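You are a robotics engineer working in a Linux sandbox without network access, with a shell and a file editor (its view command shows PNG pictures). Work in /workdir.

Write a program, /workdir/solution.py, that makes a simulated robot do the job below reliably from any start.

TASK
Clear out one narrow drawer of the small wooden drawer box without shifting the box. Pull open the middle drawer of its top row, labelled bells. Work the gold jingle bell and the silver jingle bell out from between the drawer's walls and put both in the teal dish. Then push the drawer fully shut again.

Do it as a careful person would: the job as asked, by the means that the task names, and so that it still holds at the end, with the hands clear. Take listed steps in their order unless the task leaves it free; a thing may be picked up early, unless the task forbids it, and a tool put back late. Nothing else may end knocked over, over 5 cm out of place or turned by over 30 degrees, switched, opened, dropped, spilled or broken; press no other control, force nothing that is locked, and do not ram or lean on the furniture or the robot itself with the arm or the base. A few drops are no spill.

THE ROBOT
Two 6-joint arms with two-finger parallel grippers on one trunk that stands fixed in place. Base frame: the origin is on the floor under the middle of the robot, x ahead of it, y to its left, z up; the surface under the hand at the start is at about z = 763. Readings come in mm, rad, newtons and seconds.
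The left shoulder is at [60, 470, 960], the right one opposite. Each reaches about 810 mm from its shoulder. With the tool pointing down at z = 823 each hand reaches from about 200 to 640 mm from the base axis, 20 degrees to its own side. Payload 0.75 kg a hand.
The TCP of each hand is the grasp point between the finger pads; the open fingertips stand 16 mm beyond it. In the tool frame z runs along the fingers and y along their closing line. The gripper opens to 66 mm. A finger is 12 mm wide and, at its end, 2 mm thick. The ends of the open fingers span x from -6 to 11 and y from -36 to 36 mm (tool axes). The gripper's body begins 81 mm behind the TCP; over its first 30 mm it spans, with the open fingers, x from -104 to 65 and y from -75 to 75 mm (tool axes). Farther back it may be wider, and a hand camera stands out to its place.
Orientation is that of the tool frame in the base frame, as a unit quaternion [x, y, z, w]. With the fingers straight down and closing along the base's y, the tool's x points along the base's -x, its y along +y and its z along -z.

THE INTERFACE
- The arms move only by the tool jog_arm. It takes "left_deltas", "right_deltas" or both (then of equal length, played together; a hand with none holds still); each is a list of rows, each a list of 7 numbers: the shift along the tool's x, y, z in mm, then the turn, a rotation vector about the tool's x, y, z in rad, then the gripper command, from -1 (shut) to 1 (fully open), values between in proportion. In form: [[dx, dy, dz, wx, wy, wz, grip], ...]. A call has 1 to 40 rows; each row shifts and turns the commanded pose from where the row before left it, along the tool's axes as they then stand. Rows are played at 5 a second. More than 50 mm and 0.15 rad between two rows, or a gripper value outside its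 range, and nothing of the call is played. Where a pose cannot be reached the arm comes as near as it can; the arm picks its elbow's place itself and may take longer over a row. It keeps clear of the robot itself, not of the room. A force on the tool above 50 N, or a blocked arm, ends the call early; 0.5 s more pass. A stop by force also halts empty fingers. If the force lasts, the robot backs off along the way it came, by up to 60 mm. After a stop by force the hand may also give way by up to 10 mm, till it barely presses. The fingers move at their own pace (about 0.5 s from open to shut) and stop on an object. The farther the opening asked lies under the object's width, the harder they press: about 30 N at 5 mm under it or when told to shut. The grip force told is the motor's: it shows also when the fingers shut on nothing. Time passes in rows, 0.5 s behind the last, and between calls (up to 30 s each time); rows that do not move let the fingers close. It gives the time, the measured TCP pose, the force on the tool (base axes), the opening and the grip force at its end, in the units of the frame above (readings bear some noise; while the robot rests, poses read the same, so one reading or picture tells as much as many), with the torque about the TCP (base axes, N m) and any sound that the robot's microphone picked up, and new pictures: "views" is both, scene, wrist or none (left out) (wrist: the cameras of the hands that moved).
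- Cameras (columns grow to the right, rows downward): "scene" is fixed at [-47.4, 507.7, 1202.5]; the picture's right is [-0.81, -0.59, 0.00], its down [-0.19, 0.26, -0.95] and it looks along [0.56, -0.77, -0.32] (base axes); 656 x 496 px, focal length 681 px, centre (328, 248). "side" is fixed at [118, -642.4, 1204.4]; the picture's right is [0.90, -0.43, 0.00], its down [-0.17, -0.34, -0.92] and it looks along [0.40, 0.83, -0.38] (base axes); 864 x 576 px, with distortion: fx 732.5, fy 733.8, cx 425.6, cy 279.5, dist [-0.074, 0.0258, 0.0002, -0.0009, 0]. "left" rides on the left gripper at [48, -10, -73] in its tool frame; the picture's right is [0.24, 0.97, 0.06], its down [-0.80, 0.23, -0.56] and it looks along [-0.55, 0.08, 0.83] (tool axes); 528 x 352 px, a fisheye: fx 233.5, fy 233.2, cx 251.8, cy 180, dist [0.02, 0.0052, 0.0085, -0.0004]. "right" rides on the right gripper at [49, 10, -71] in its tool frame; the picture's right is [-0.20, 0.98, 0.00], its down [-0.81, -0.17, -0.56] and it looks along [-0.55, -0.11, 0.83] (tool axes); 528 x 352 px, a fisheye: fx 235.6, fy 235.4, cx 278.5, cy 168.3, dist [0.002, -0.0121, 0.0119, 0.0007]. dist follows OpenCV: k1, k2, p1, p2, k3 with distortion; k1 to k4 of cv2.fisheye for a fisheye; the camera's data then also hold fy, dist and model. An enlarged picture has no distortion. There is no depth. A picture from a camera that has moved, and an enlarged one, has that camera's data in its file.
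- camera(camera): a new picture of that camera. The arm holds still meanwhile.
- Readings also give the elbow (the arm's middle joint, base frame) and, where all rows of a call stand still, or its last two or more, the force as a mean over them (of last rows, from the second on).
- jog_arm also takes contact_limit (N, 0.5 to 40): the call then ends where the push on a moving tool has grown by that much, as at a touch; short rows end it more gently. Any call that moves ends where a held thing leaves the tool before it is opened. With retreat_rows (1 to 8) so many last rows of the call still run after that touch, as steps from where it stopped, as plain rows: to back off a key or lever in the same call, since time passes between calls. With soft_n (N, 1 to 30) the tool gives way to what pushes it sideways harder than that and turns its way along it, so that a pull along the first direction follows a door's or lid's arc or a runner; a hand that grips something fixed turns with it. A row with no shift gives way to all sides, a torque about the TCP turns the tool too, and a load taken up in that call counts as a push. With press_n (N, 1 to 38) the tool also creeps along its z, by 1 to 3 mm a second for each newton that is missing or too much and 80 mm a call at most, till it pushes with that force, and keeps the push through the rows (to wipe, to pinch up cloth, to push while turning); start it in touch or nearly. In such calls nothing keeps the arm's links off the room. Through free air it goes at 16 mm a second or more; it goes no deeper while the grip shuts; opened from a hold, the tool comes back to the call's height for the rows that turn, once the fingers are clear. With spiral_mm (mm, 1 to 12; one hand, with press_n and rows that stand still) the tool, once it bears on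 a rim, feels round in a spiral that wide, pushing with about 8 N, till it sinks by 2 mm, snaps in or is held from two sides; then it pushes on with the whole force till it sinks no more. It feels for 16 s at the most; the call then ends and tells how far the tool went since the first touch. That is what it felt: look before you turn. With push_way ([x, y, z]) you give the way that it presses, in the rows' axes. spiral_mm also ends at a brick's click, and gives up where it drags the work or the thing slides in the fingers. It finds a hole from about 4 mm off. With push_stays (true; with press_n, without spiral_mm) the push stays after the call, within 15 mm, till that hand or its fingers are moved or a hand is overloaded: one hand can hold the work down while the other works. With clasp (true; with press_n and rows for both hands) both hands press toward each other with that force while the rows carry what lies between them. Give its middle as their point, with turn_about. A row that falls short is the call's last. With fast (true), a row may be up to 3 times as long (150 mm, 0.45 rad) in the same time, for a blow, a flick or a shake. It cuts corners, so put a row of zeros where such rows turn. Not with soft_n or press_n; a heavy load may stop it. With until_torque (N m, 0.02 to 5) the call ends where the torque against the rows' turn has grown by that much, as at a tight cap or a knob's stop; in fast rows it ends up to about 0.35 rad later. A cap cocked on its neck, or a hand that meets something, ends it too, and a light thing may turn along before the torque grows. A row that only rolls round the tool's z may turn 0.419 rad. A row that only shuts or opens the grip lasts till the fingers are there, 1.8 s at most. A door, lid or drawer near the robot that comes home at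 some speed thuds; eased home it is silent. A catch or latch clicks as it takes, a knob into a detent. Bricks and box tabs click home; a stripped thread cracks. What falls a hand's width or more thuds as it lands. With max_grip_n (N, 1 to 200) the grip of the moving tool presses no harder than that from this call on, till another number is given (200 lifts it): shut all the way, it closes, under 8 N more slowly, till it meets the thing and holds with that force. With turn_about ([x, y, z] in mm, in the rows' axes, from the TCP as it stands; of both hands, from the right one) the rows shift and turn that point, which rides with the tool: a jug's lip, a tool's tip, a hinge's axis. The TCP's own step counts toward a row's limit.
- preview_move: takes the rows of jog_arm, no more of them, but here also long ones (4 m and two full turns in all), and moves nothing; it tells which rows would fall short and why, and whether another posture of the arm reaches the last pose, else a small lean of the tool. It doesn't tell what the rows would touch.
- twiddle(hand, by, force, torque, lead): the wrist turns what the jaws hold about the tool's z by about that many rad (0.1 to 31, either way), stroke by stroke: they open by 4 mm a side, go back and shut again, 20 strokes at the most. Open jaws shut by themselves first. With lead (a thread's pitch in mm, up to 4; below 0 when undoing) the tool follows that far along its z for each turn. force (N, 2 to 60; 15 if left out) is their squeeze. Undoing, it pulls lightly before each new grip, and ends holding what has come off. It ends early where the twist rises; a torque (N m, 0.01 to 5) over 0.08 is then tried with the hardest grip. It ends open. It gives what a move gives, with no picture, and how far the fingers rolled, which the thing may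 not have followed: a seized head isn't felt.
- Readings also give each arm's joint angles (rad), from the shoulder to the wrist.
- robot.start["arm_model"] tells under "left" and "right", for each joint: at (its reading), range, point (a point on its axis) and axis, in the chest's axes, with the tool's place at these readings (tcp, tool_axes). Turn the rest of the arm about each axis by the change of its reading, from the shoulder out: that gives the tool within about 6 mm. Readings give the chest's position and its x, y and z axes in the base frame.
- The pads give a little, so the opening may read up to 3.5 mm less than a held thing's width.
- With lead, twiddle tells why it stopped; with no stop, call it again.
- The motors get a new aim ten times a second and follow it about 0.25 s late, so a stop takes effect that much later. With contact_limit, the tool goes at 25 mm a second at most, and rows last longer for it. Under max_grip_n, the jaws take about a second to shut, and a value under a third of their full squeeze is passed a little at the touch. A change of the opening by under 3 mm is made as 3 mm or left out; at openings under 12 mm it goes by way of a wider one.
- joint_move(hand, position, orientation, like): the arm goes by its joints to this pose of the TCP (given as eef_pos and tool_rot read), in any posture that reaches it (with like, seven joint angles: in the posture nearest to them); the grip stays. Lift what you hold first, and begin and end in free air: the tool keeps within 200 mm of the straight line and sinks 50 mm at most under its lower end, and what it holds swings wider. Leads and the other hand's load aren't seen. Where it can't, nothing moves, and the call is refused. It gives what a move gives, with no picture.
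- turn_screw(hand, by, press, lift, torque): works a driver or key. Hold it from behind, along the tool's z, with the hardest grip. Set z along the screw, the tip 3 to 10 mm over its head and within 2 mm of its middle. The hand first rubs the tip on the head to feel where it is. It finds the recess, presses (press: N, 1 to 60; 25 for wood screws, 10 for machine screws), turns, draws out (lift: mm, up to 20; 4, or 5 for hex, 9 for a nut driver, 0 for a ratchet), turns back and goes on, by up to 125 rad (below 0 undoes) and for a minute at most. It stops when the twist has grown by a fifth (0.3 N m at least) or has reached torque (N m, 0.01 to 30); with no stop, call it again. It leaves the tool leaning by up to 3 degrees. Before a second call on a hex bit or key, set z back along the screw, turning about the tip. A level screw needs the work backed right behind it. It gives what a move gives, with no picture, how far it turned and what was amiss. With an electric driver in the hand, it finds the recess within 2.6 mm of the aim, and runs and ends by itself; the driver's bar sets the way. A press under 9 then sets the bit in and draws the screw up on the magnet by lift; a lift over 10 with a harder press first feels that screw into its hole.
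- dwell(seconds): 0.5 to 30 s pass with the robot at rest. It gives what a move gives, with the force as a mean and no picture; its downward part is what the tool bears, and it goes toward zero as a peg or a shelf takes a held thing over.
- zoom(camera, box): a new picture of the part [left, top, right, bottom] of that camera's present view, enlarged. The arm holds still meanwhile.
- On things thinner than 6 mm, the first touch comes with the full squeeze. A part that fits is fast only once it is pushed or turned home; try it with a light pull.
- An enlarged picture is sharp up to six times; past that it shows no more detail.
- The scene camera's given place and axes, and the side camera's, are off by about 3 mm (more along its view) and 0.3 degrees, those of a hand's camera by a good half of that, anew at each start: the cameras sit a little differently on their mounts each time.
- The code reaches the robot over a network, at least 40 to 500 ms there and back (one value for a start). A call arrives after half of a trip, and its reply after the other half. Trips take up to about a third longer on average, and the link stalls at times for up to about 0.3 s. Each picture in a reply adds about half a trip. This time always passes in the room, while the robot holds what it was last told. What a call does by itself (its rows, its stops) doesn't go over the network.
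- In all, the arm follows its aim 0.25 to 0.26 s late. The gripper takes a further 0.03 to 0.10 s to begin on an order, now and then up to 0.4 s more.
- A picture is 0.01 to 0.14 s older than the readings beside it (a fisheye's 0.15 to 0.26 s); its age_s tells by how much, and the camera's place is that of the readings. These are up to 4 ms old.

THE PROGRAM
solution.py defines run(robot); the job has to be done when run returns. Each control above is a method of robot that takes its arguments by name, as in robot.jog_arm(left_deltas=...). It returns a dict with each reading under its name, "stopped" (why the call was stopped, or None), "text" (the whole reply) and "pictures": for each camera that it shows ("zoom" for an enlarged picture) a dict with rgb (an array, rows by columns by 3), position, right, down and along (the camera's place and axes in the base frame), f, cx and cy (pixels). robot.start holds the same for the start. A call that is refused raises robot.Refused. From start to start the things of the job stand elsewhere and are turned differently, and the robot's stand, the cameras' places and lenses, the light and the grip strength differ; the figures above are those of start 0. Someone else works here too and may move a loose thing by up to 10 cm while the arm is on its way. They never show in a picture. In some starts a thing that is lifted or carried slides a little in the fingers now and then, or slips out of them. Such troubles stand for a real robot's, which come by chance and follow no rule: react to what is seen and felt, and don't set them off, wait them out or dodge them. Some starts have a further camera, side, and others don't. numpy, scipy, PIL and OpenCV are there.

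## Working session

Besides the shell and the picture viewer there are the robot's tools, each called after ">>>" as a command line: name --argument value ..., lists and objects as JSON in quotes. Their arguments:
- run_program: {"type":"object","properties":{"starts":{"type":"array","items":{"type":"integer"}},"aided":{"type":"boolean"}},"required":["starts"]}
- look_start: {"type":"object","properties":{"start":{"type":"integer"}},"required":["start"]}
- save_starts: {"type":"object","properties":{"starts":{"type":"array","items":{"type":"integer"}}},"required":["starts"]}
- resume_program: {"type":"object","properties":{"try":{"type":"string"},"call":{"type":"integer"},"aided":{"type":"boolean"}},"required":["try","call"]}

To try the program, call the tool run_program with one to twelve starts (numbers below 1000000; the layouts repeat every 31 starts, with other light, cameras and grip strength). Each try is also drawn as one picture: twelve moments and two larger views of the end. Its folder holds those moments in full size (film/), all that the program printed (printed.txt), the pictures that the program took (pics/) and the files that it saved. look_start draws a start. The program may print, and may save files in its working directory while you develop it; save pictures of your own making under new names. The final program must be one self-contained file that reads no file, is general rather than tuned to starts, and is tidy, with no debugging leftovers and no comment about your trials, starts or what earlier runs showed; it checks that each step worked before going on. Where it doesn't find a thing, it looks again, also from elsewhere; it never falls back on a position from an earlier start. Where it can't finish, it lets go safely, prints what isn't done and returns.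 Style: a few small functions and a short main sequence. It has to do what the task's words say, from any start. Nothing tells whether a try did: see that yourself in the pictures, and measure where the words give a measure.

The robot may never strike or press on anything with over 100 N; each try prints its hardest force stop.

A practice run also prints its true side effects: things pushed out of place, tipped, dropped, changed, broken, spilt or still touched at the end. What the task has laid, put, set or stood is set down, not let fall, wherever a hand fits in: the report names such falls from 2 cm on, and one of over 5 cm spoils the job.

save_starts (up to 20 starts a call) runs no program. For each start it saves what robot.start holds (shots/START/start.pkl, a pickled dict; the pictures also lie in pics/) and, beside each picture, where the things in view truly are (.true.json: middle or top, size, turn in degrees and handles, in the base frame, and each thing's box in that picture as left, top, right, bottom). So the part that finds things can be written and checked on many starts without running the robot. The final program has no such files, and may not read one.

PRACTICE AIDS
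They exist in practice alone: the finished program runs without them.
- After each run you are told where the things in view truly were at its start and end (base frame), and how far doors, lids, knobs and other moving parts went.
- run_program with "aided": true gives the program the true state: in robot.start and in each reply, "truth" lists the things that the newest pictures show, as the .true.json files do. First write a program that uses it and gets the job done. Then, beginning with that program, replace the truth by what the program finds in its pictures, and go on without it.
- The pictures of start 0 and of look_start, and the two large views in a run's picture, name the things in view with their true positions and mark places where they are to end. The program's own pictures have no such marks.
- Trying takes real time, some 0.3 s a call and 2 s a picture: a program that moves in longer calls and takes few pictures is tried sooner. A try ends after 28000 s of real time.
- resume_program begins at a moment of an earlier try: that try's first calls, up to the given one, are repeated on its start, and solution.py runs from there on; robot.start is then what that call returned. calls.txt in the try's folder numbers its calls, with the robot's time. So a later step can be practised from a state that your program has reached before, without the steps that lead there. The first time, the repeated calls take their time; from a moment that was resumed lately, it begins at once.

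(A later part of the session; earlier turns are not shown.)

>>> run_program --starts '[1012,1020,1000,1002,993,997,1018,1009]'

```text
start 1012: the program ran to its end; ended at 360 s after 191 calls; force stops 0; side effects: none; picture: runs/018_start1012/film.png
truly, at the start (base frame, mm): bells drawer middle [487.0, 76.0, 837.0], slid to 0.0 (shut 0.0, open 95.0); sorting dish middle [351.0, -62.0, 766.0], turned -73.0 degrees; small drawer box middle [497.0, 76.0, 816.0], turned -86.0 degrees; twine drawer middle [493.0, -17.0, 837.0], slid to 0.0 (shut 0.0, open 95.0); buttons drawer middle [481.0, 169.0, 837.0], slid to 0.0 (shut 0.0, open 95.0); spare drawer middle [493.0, -17.0, 776.0], slid to 0.0 (shut 0.0, open 95.0); gems drawer middle [487.0, 76.0, 776.0], slid to 0.0 (shut 0.0, open 95.0); blue pulpboard tag middle [429.0, 380.0, 753.0], turned -129.0 degrees; enamel dot backing film middle [507.0, 298.0, 753.0], turned -46.0 degrees; foam drawer middle [481.0, 169.0, 776.0], slid to 0.0 (shut 0.0, open 95.0); cream pulpboard tag middle [417.0, 467.0, 753.0], turned -134.0 degrees; press crank middle [769.0, 259.0, 885.0], turned to 0.0 degrees (shut 0.0, open 1080.0); ink pad lid middle [640.0, -208.0, 765.0], turned -70.0 degrees; cocoa card middle [562.0, -368.0, 760.0], turned -85.0 degrees
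truly, at the end (base frame, mm): bells drawer middle [487.0, 75.0, 837.0], slid to 0.0 (shut 0.0, open 95.0); jingle bell middle [346.0, -77.0, 766.0], turned 35.0 degrees; sorting dish middle [351.0, -62.0, 766.0], turned -73.0 degrees; jingle bell middle [367.0, -57.0, 766.0], turned 75.0 degrees; small drawer box middle [497.0, 76.0, 816.0], turned -86.0 degrees; cream pulpboard tag middle [417.0, 467.0, 753.0], turned -134.0 degrees; blue pulpboard tag middle [429.0, 380.0, 753.0], turned -129.0 degrees; buttons drawer middle [481.0, 169.0, 837.0], slid to 0.0 (shut 0.0, open 95.0); enamel dot backing film middle [507.0, 298.0, 753.0], turned -46.0 degrees; cocoa card middle [562.0, -368.0, 760.0], turned -85.0 degrees; clear stamp block middle [579.0, -514.0, 766.0], turned -86.0 degrees; foam drawer middle [481.0, 169.0, 776.0], slid to 0.0 (shut 0.0, open 95.0); pull tab middle [589.0, -443.0, 760.0], slid to 0.0 (shut 0.0, open 12.0)
truly, parts that move: bells drawer slides from 0 (shut) to 95 (open) mm: 0 at the start, 0 to 95 on the way, 0 at the end; twine drawer slides from 0 (shut) to 95 (open) mm: 0 at the start, 0 to 0 on the way, 0 at the end; buttons drawer slides from 0 (shut) to 95 (open) mm: 0 at the start, 0 to 0 on the way, 0 at the end; spare drawer slides from 0 (shut) to 95 (open) mm: 0 at the start, 0 to 0 on the way, 0 at the end; gems drawer slides from 0 (shut) to 95 (open) mm: 0 at the start, 0 to 0 on the way, 0 at the end; foam drawer slides from 0 (shut) to 95 (open) mm: 0 at the start, 0 to 0 on the way, 0 at the end; press crank turns from 0 (shut) to 1080 (open) degrees: 0 at the start, 0 to 0 on the way, 0 at the end; pull tab slides from 0 (shut) to 12 (open) mm: 0 at the start, 0 to 0 on the way, 0 at the end

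start 1020: the program ran to its end; ended at 364 s after 198 calls; force stops 0; side effects: none; picture: runs/018_start1020/film.png
truly, at the start (base frame, mm): bells drawer middle [499.0, 47.0, 842.0], slid to 0.0 (shut 0.0, open 95.0); sorting dish middle [368.0, -78.0, 771.0], turned 7.0 degrees; small drawer box middle [509.0, 47.0, 822.0], turned -91.0 degrees; buttons drawer middle [500.0, 140.0, 842.0], slid to 0.0 (shut 0.0, open 95.0); foam drawer middle [500.0, 140.0, 781.0], slid to 0.0 (shut 0.0, open 95.0); enamel dot backing film middle [503.0, 258.0, 758.0], turned -111.0 degrees; large enamel dot middle [492.0, 292.0, 760.0], turned -111.0 degrees; large enamel dot middle [503.0, 288.0, 760.0], turned -111.0 degrees; gems drawer middle [499.0, 47.0, 781.0], slid to 0.0 (shut 0.0, open 95.0); large enamel dot middle [513.0, 283.0, 760.0], turned -111.0 degrees; large enamel dot middle [524.0, 279.0, 760.0], turned -111.0 degrees; twine drawer middle [499.0, -46.0, 842.0], slid to 0.0 (shut 0.0, open 95.0); blue pulpboard tag middle [560.0, 339.0, 758.0], turned -84.0 degrees; spare drawer middle [499.0, -46.0, 781.0], slid to 0.0 (shut 0.0, open 95.0); cream pulpboard tag middle [537.0, 397.0, 758.0], turned -64.0 degrees
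truly, at the end (base frame, mm): bells drawer middle [499.0, 47.0, 842.0], slid to 0.0 (shut 0.0, open 95.0); jingle bell middle [370.0, -63.0, 770.0], turned 56.0 degrees; sorting dish middle [366.0, -78.0, 771.0], turned 7.0 degrees; jingle bell middle [360.0, -91.0, 770.0], turned 88.0 degrees; small drawer box middle [509.0, 46.0, 822.0], turned -91.0 degrees; large enamel dot middle [492.0, 292.0, 760.0], turned -111.0 degrees; cream pulpboard tag middle [537.0, 397.0, 758.0], turned -64.0 degrees; large enamel dot middle [503.0, 288.0, 760.0], turned -111.0 degrees; large enamel dot middle [513.0, 283.0, 760.0], turned -111.0 degrees; cocoa card middle [557.0, -416.0, 766.0], turned -88.0 degrees; enamel dot backing film middle [503.0, 258.0, 758.0], turned -111.0 degrees; large enamel dot middle [524.0, 279.0, 760.0], turned -111.0 degrees; blue pulpboard tag middle [560.0, 339.0, 758.0], turned -84.0 degrees; buttons drawer middle [500.0, 140.0, 842.0], slid to 0.0 (shut 0.0, open 95.0); pull tab middle [580.0, -493.0, 765.0], slid to -0.0 (shut 0.0, open 12.0); clear stamp block middle [566.0, -563.0, 771.0], turned -90.0 degrees
truly, parts that move: bells drawer slides from 0 (shut) to 95 (open) mm: 0 at the start, 0 to 95 on the way, 0 at the end; buttons drawer slides from 0 (shut) to 95 (open) mm: 0 at the start, 0 to 0 on the way, 0 at the end; foam drawer slides from 0 (shut) to 95 (open) mm: 0 at the start, 0 to 0 on the way, 0 at the end; gems drawer slides from 0 (shut) to 95 (open) mm: 0 at the start, 0 to 0 on the way, 0 at the end; twine drawer slides from 0 (shut) to 95 (open) mm: 0 at the start, 0 to 0 on the way, 0 at the end; spare drawer slides from 0 (shut) to 95 (open) mm: 0 at the start, 0 to 0 on the way, 0 at the end; pull tab slides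 from 0 (shut) to 12 (open) mm: -0 at the start, -0 to -0 on the way, -0 at the end; stamp press lid turns from 0 (shut) to 186 (open) degrees: -1.2 at the start, -1.2 to -1.2 on the way, -1.2 at the end

start 1000: the program ran to its end; ended at 326 s after 169 calls; force stops 0; side effects: none; picture: runs/018_start1000/film.png
truly, at the start (base frame, mm): bells drawer middle [514.0, -56.0, 836.0], slid to 0.0 (shut 0.0, open 95.0); sorting dish middle [304.0, -233.0, 764.0], turned -140.0 degrees; small drawer box middle [524.0, -57.0, 815.0], turned -95.0 degrees; twine drawer middle [507.0, -149.0, 836.0], slid to 0.0 (shut 0.0, open 95.0); spare drawer middle [507.0, -149.0, 775.0], slid to 0.0 (shut 0.0, open 95.0); buttons drawer middle [522.0, 37.0, 836.0], slid to 0.0 (shut 0.0, open 95.0); gems drawer middle [514.0, -56.0, 775.0], slid to 0.0 (shut 0.0, open 95.0); foam drawer middle [522.0, 37.0, 775.0], slid to 0.0 (shut 0.0, open 95.0); ink pad lid middle [596.0, -360.0, 764.0], turned -78.0 degrees; enamel dot backing film middle [533.0, 171.0, 752.0], turned -99.0 degrees; blue pulpboard tag middle [456.0, 283.0, 752.0], turned -135.0 degrees; cocoa card middle [497.0, -508.0, 759.0], turned -93.0 degrees
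truly, at the end (base frame, mm): bells drawer middle [514.0, -56.0, 836.0], slid to 0.0 (shut 0.0, open 95.0); jingle bell middle [313.0, -235.0, 764.0], turned -129.0 degrees; sorting dish middle [304.0, -233.0, 764.0], turned -140.0 degrees; jingle bell middle [277.0, -241.0, 763.0], turned -63.0 degrees; small drawer box middle [523.0, -56.0, 815.0], turned -94.0 degrees; cocoa card middle [497.0, -508.0, 759.0], turned -93.0 degrees; blue pulpboard tag middle [456.0, 283.0, 752.0], turned -135.0 degrees; twine drawer middle [507.0, -149.0, 836.0], slid to 0.0 (shut 0.0, open 95.0); twine spool middle [485.0, -131.0, 837.0], turned -94.0 degrees; cream pulpboard tag middle [550.0, 318.0, 752.0], turned -100.0 degrees; glass craft mat middle [569.0, -525.0, 755.0], turned -95.0 degrees; ink pad lid middle [596.0, -360.0, 764.0], turned -78.0 degrees; spare drawer middle [507.0, -149.0, 775.0], slid to 0.0 (shut 0.0, open 95.0)
truly, parts that move: bells drawer slides from 0 (shut) to 95 (open) mm: 0 at the start, 0 to 95 on the way, 0 at the end; twine drawer slides from 0 (shut) to 95 (open) mm: 0 at the start, 0 to 0 on the way, 0 at the end; spare drawer slides from 0 (shut) to 95 (open) mm: 0 at the start, 0 to 0 on the way, 0 at the end; buttons drawer slides from 0 (shut) to 95 (open) mm: 0 at the start, 0 to 0 on the way, 0 at the end; gems drawer slides from 0 (shut) to 95 (open) mm: 0 at the start, 0 to 0 on the way, 0 at the end; foam drawer slides from 0 (shut) to 95 (open) mm: 0 at the start, 0 to 0 on the way, 0 at the end; pull tab slides from 0 (shut) to 12 (open) mm: -0 at the start, -0 to -0 on the way, -0 at the end; stamp press lid turns from 0 (shut) to 186 (open) degrees: -1.2 at the start, -1.2 to -1.2 on the way, -1.2 at the end

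start 1002: the program ran to its end; ended at 309 s after 173 calls; force stops 0; side effects: none; picture: runs/018_start1002/film.png
truly, at the start (base frame, mm): bells drawer middle [513.0, -63.0, 839.0], slid to 0.0 (shut 0.0, open 95.0); sorting dish middle [309.0, -179.0, 767.0], turned 104.0 degrees; small drawer box middle [523.0, -64.0, 818.0], turned -95.0 degrees; buttons drawer middle [521.0, 29.0, 839.0], slid to 0.0 (shut 0.0, open 95.0); enamel dot backing film middle [467.0, 153.0, 755.0], turned -147.0 degrees; twine spool middle [483.0, -137.0, 841.0], turned -95.0 degrees; twine drawer middle [504.0, -156.0, 839.0], slid to 0.0 (shut 0.0, open 95.0); large enamel dot middle [478.0, 188.0, 757.0], turned -147.0 degrees; large enamel dot middle [484.0, 178.0, 757.0], turned -147.0 degrees; large enamel dot middle [490.0, 168.0, 757.0], turned -147.0 degrees; large enamel dot middle [497.0, 159.0, 757.0], turned -147.0 degrees; foam drawer middle [521.0, 29.0, 778.0], slid to 0.0 (shut 0.0, open 95.0); blue pulpboard tag middle [491.0, 248.0, 755.0], turned -103.0 degrees; gems drawer middle [513.0, -63.0, 778.0], slid to 0.0 (shut 0.0, open 95.0); spare drawer middle [504.0, -156.0, 778.0], slid to 0.0 (shut 0.0, open 95.0); cream pulpboard tag middle [508.0, 344.0, 755.0], turned -83.0 degrees
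truly, at the end (base frame, mm): bells drawer middle [512.0, -63.0, 839.0], slid to 0.1 (shut 0.0, open 95.0); jingle bell middle [310.0, -193.0, 767.0], turned -24.0 degrees; sorting dish middle [309.0, -179.0, 767.0], turned 104.0 degrees; jingle bell middle [307.0, -163.0, 767.0], turned 137.0 degrees; small drawer box middle [522.0, -64.0, 818.0], turned -95.0 degrees; cocoa card middle [490.0, -516.0, 762.0], turned -93.0 degrees; cream pulpboard tag middle [508.0, 344.0, 755.0], turned -83.0 degrees; blue pulpboard tag middle [491.0, 248.0, 755.0], turned -103.0 degrees; twine drawer middle [504.0, -156.0, 839.0], slid to 0.1 (shut 0.0, open 95.0); twine spool middle [483.0, -137.0, 841.0], turned -95.0 degrees; glass craft mat middle [562.0, -533.0, 757.0], turned -95.0 degrees; ink pad lid middle [591.0, -369.0, 767.0], turned -79.0 degrees; clear stamp block middle [486.0, -663.0, 767.0], turned -95.0 degrees; enamel dot backing film middle [467.0, 153.0, 755.0], turned -147.0 degrees; spare drawer middle [504.0, -156.0, 778.0], slid to 0.1 (shut 0.0, open 95.0)
truly, parts that move: bells drawer slides from 0 (shut) to 95 (open) mm: 0 at the start, 0 to 95 on the way, 0.1 at the end; buttons drawer slides from 0 (shut) to 95 (open) mm: 0 at the start, 0 to 0 on the way, 0 at the end; twine drawer slides from 0 (shut) to 95 (open) mm: 0 at the start, 0 to 0.1 on the way, 0.1 at the end; foam drawer slides from 0 (shut) to 95 (open) mm: 0 at the start, 0 to 0 on the way, 0 at the end; gems drawer slides from 0 (shut) to 95 (open) mm: 0 at the start, 0 to 0 on the way, 0 at the end; spare drawer slides from 0 (shut) to 95 (open) mm: 0 at the start, 0 to 0.1 on the way, 0.1 at the end; press crank turns from 0 (shut) to 1080 (open) degrees: 0 at the start, 0 to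 0 on the way, 0 at the end; pull tab slides from 0 (shut) to 12 (open) mm: -0 at the start, -0 to -0 on the way, -0 at the end

start 993: the program ran to its end; ended at 324 s after 184 calls; force stops 0; side effects: none; picture: runs/018_start993/film.png
truly, at the start (base frame, mm): bells drawer middle [603.0, 139.0, 843.0], slid to 0.0 (shut 0.0, open 95.0); sorting dish middle [429.0, 20.0, 772.0], turned 121.0 degrees; small drawer box middle [613.0, 139.0, 822.0], turned -91.0 degrees; buttons drawer middle [605.0, 233.0, 843.0], slid to 0.0 (shut 0.0, open 95.0); foam drawer middle [605.0, 233.0, 782.0], slid to 0.0 (shut 0.0, open 95.0); large enamel dot middle [621.0, 373.0, 761.0], turned -98.0 degrees; enamel dot backing film middle [628.0, 344.0, 759.0], turned -98.0 degrees; large enamel dot middle [633.0, 372.0, 761.0], turned -98.0 degrees; twine drawer middle [602.0, 46.0, 843.0], slid to 0.0 (shut 0.0, open 95.0); blue pulpboard tag middle [615.0, 461.0, 759.0], turned -124.0 degrees; cream pulpboard tag middle [565.0, 530.0, 759.0], turned -78.0 degrees; spare drawer middle [602.0, 46.0, 782.0], slid to 0.0 (shut 0.0, open 95.0); gems drawer middle [603.0, 139.0, 782.0], slid to 0.0 (shut 0.0, open 95.0); cocoa card middle [617.0, -313.0, 766.0], turned -89.0 degrees; ink pad lid middle [706.0, -159.0, 771.0], turned -74.0 degrees; press crank middle [856.0, 337.0, 891.0], turned to 0.0 degrees (shut 0.0, open 1080.0)
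truly, at the end (base frame, mm): bells drawer middle [603.0, 139.0, 843.0], slid to 0.0 (shut 0.0, open 95.0); jingle bell middle [417.0, 14.0, 771.0], turned -13.0 degrees; sorting dish middle [428.0, 20.0, 772.0], turned 121.0 degrees; jingle bell middle [433.0, 34.0, 771.0], turned -4.0 degrees; small drawer box middle [613.0, 139.0, 822.0], turned -90.0 degrees; cream pulpboard tag middle [565.0, 530.0, 759.0], turned -78.0 degrees; buttons drawer middle [604.0, 232.0, 843.0], slid to 0.0 (shut 0.0, open 95.0); blue pulpboard tag middle [615.0, 461.0, 759.0], turned -124.0 degrees; large enamel dot middle [621.0, 373.0, 761.0], turned -98.0 degrees; clear stamp block middle [625.0, -460.0, 772.0], turned -90.0 degrees
truly, parts that move: bells drawer slides from 0 (shut) to 95 (open) mm: 0 at the start, 0 to 95 on the way, 0 at the end; buttons drawer slides from 0 (shut) to 95 (open) mm: 0 at the start, 0 to 0 on the way, 0 at the end; foam drawer slides from 0 (shut) to 95 (open) mm: 0 at the start, 0 to 0 on the way, 0 at the end; twine drawer slides from 0 (shut) to 95 (open) mm: 0 at the start, 0 to 0 on the way, 0 at the end; spare drawer slides from 0 (shut) to 95 (open) mm: 0 at the start, 0 to 0 on the way, 0 at the end; gems drawer slides from 0 (shut) to 95 (open) mm: 0 at the start, 0 to 0 on the way, 0 at the end; press crank turns from 0 (shut) to 1080 (open) degrees: 0 at the start, 0 to 0 on the way, 0 at the end; stamp press lid turns from 0 (shut) to 186 (open) degrees: -1.2 at the start, -1.2 to -1.2 on the way, -1.2 at the end

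start 997: the program ran to its end; ended at 342 s after 172 calls; force stops 0; side effects: none; picture: runs/018_start997/film.png
truly, at the start (base frame, mm): bells drawer middle [539.0, -86.0, 836.0], slid to 0.0 (shut 0.0, open 95.0); sorting dish middle [354.0, -251.0, 764.0], turned 12.0 degrees; small drawer box middle [549.0, -87.0, 816.0], turned -96.0 degrees; buttons drawer middle [549.0, 7.0, 836.0], slid to 0.0 (shut 0.0, open 95.0); twine drawer middle [529.0, -179.0, 836.0], slid to 0.0 (shut 0.0, open 95.0); foam drawer middle [549.0, 7.0, 775.0], slid to 0.0 (shut 0.0, open 95.0); enamel dot backing film middle [483.0, 147.0, 752.0], turned -105.0 degrees; large enamel dot middle [469.0, 180.0, 754.0], turned -105.0 degrees; large enamel dot middle [480.0, 177.0, 754.0], turned -105.0 degrees; large enamel dot middle [491.0, 174.0, 754.0], turned -105.0 degrees; gems drawer middle [539.0, -86.0, 775.0], slid to 0.0 (shut 0.0, open 95.0); large enamel dot middle [502.0, 171.0, 754.0], turned -105.0 degrees; spare drawer middle [529.0, -179.0, 775.0], slid to 0.0 (shut 0.0, open 95.0); blue pulpboard tag middle [510.0, 231.0, 752.0], turned -94.0 degrees; ink pad lid middle [613.0, -392.0, 764.0], turned -80.0 degrees; cream pulpboard tag middle [497.0, 287.0, 752.0], turned -105.0 degrees
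truly, at the end (base frame, mm): bells drawer middle [539.0, -87.0, 836.0], slid to 0.0 (shut 0.0, open 95.0); jingle bell middle [358.0, -266.0, 764.0], turned -103.0 degrees; sorting dish middle [353.0, -250.0, 764.0], turned 12.0 degrees; jingle bell middle [340.0, -247.0, 764.0], turned -85.0 degrees; small drawer box middle [548.0, -88.0, 816.0], turned -96.0 degrees; cocoa card middle [509.0, -538.0, 760.0], turned -94.0 degrees; cream pulpboard tag middle [497.0, 287.0, 752.0], turned -105.0 degrees; twine spool middle [508.0, -160.0, 838.0], turned -96.0 degrees; twine drawer middle [529.0, -180.0, 836.0], slid to 0.0 (shut 0.0, open 95.0); blue pulpboard tag middle [510.0, 231.0, 752.0], turned -94.0 degrees; pull tab middle [524.0, -617.0, 759.0], slid to 0.0 (shut 0.0, open 12.0); large enamel dot middle [469.0, 180.0, 754.0], turned -105.0 degrees; small enamel dot middle [466.0, 169.0, 754.0], turned -105.0 degrees; large enamel dot middle [480.0, 177.0, 754.0], turned -105.0 degrees; small enamel dot middle [464.0, 160.0, 754.0], turned -105.0 degrees; ink pad lid middle [613.0, -392.0, 764.0], turned -80.0 degrees
truly, parts that move: bells drawer slides from 0 (shut) to 95 (open) mm: 0 at the start, 0 to 95 on the way, 0 at the end; buttons drawer slides from 0 (shut) to 95 (open) mm: 0 at the start, 0 to 0 on the way, 0 at the end; twine drawer slides from 0 (shut) to 95 (open) mm: 0 at the start, 0 to 0 on the way, 0 at the end; foam drawer slides from 0 (shut) to 95 (open) mm: 0 at the start, 0 to 0 on the way, 0 at the end; gems drawer slides from 0 (shut) to 95 (open) mm: 0 at the start, 0 to 0 on the way, 0 at the end; spare drawer slides from 0 (shut) to 95 (open) mm: 0 at the start, 0 to 0 on the way, 0 at the end; pull tab slides from 0 (shut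) to 12 (open) mm: 0 at the start, 0 to 0 on the way, 0 at the end; stamp press lid turns from 0 (shut) to 186 (open) degrees: -1.2 at the start, -1.2 to -1.2 on the way, -1.2 at the end

start 1018: the program ran to its end; ended at 363 s after 174 calls; force stops 0; side effects: none; picture: runs/018_start1018/film.png
truly, at the start (base frame, mm): bells drawer middle [634.0, -18.0, 846.0], slid to 0.0 (shut 0.0, open 95.0); sorting dish middle [464.0, -176.0, 775.0], turned 116.0 degrees; small drawer box middle [644.0, -18.0, 825.0], turned -93.0 degrees; buttons drawer middle [639.0, 75.0, 846.0], slid to 0.0 (shut 0.0, open 95.0); twine drawer middle [629.0, -111.0, 846.0], slid to 0.0 (shut 0.0, open 95.0); enamel dot backing film middle [615.0, 200.0, 762.0], turned -120.0 degrees; foam drawer middle [639.0, 75.0, 785.0], slid to 0.0 (shut 0.0, open 95.0); large enamel dot middle [620.0, 230.0, 764.0], turned -120.0 degrees; large enamel dot middle [630.0, 224.0, 764.0], turned -120.0 degrees; blue pulpboard tag middle [606.0, 284.0, 762.0], turned -118.0 degrees; large enamel dot middle [640.0, 218.0, 764.0], turned -120.0 degrees; spare drawer middle [629.0, -111.0, 785.0], slid to 0.0 (shut 0.0, open 95.0); gems drawer middle [634.0, -18.0, 785.0], slid to 0.0 (shut 0.0, open 95.0); cream pulpboard tag middle [669.0, 360.0, 762.0], turned -38.0 degrees; ink pad lid middle [724.0, -320.0, 774.0], turned -77.0 degrees; cocoa card middle [629.0, -471.0, 769.0], turned -91.0 degrees
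truly, at the end (base frame, mm): bells drawer middle [634.0, -17.0, 846.0], slid to 0.0 (shut 0.0, open 95.0); jingle bell middle [476.0, -183.0, 774.0], turned -6.0 degrees; sorting dish middle [464.0, -176.0, 775.0], turned 116.0 degrees; jingle bell middle [456.0, -175.0, 774.0], turned -29.0 degrees; small drawer box middle [643.0, -18.0, 825.0], turned -93.0 degrees; cocoa card middle [629.0, -471.0, 769.0], turned -91.0 degrees
truly, parts that move: bells drawer slides from 0 (shut) to 95 (open) mm: 0 at the start, 0 to 95 on the way, 0 at the end; buttons drawer slides from 0 (shut) to 95 (open) mm: 0 at the start, 0 to 0 on the way, 0 at the end; twine drawer slides from 0 (shut) to 95 (open) mm: 0 at the start, 0 to 0 on the way, 0 at the end; foam drawer slides from 0 (shut) to 95 (open) mm: 0 at the start, 0 to 0 on the way, 0 at the end; spare drawer slides from 0 (shut) to 95 (open) mm: 0 at the start, 0 to 0 on the way, 0 at the end; gems drawer slides from 0 (shut) to 95 (open) mm: 0 at the start, 0 to 0 on the way, 0 at the end; press crank turns from 0 (shut) to 1080 (open) degrees: 0 at the start, 0 to 0 on the way, 0 at the end; stamp press lid turns from 0 (shut) to 186 (open) degrees: -1.2 at the start, -1.2 to -1.2 on the way, -1.2 at the end

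start 1009: the program ran to its end; ended at 276 s after 156 calls; force stops 0; side effects: none; picture: runs/018_start1009/film.png
truly, at the start (base frame, mm): bells drawer middle [550.0, 794.0, 844.0], slid to 0.0 (shut 0.0, open 95.0); sorting dish middle [407.0, 598.0, 772.0], turned 1.0 degrees; small drawer box middle [559.0, 795.0, 824.0], turned -84.0 degrees; front of the card base middle [420.0, -192.0, 760.0], turned to -0.0 degrees (shut 0.0, open 178.0); folded red card base middle [420.0, -192.0, 760.0], turned -84.0 degrees; twine drawer middle [560.0, 701.0, 844.0], slid to 0.0 (shut 0.0, open 95.0); cocoa card middle [619.0, 346.0, 768.0], turned -82.0 degrees; blank pulpboard tag middle [599.0, -31.0, 760.0], turned -80.0 degrees; spare drawer middle [560.0, 701.0, 783.0], slid to 0.0 (shut 0.0, open 95.0); ink pad lid middle [688.0, 511.0, 772.0], turned -67.0 degrees; pull tab middle [650.0, 273.0, 767.0], slid to 0.0 (shut 0.0, open 12.0); kraft pulpboard tag middle [636.0, -97.0, 760.0], turned -98.0 degrees; glass craft mat middle [693.0, 343.0, 763.0], turned -84.0 degrees; tag with a heart outline middle [614.0, -170.0, 760.0], turned -82.0 degrees; gems drawer middle [550.0, 794.0, 783.0], slid to 0.0 (shut 0.0, open 95.0); clear stamp block middle [644.0, 202.0, 773.0], turned -83.0 degrees
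truly, at the end (base frame, mm): bells drawer middle [549.0, 794.0, 844.0], slid to 0.0 (shut 0.0, open 95.0); jingle bell middle [412.0, 608.0, 772.0], turned 166.0 degrees; sorting dish middle [407.0, 598.0, 772.0], turned 1.0 degrees; jingle bell middle [406.0, 585.0, 772.0], turned 38.0 degrees; small drawer box middle [559.0, 795.0, 824.0], turned -84.0 degrees; front of the card base middle [420.0, -192.0, 760.0], turned to -0.0 degrees (shut 0.0, open 178.0); folded red card base middle [420.0, -192.0, 760.0], turned -84.0 degrees; cocoa card middle [619.0, 346.0, 768.0], turned -82.0 degrees; twine spool middle [535.0, 716.0, 848.0], turned -84.0 degrees; twine drawer middle [559.0, 701.0, 844.0], slid to 0.0 (shut 0.0, open 95.0)
truly, parts that move: bells drawer slides from 0 (shut) to 95 (open) mm: 0 at the start, 0 to 91.1 on the way, 0 at the end; front of the card base turns from 0 (shut) to 178 (open) degrees: -0 at the start, -0 to -0 on the way, -0 at the end; twine drawer slides from 0 (shut) to 95 (open) mm: 0 at the start, 0 to 0 on the way, 0 at the end; spare drawer slides from 0 (shut) to 95 (open) mm: 0 at the start, 0 to 0 on the way, 0 at the end; pull tab slides from 0 (shut) to 12 (open) mm: 0 at the start, 0 to 0 on the way, 0 at the end; gems drawer slides from 0 (shut) to 95 (open) mm: 0 at the start, 0 to 0 on the way, 0 at the end; buttons drawer slides from 0 (shut) to 95 (open) mm: 0 at the start, 0 to 0 on the way, 0 at the end; foam drawer slides from 0 (shut) to 95 (open) mm: 0 at the start, 0 to 0 on the way, 0 at the end
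```

```bash
cd /workdir && cat > an.sh <<'EOF'
#!/bin/bash
for d in runs/$1*; do echo "== $d"; grep -E '## grasp|STOP|SOUND|Not done|Traceback|Error|grip 0 ' $d/out.txt | sed -E 's/ +/ /g; s/## grasp//; s/ grip 0 ([0-9.]+) [0-9.]+/g\1/' | tr '\n' ';' | cut -c1-900; echo; done
EOF
chmod +x an.sh; ./an.sh 018
```

```text
== runs/018_start1000
g14.8; right [-44.9 -17.8 -7. 8. ] merit -0.2;g14.4; right [-51.2 21.9 -7. 8. ] merit -0.4;g14.4;g14.8;

== runs/018_start1002
g15.1; right [-52.8 22.1 -7. 9. ] merit -0.7;g16.2; right [-33.8 -30.6 -7. 9. ] merit -2.6;g16.2;g14.8;

== runs/018_start1009
g15.2; left [-60.7 14.4 -7. 8. ] merit -1.9;g14.3; left [-22.6 -25.6 -7. 8.2] merit -4.0;g13.9;g15.2;

== runs/018_start1012
g15.0; left [-47. 24. -7. 9.2] merit -0.5;g16.7; left [-32.6 -13.9 -7. 9.5] merit -1.9;g16.3;g15.0;SOUND heard thud;

== runs/018_start1018
g15.1; right [-32.9 -3.5 -7. 8. ] merit -2.3;g13.9; right [-57.2 28.9 -7. 8. ] merit -5.2;g14.2;g14.8;

== runs/018_start1020
g15.1; right [-48.7 -7.1 -7. 8. ] merit -0.7;g14.6; right [-66.7 16.5 -7. 8. ] merit -2.4;g13.8;g14.8;SOUND heard thud;

== runs/018_start993
g15.1; left [-64.7 6.1 -7. 7.9] merit -0.6;g14.1; left [-39.7 -10.6 -7. 7.8] merit -0.5;g14.1;g15.1;

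== runs/018_start997
g14.8; right [-59.1 21.4 -7. 8. ] merit -1.2;g14.0; right [-30.8 -27.2 -7. 8. ] merit -2.2;g14.0;g15.2;
```

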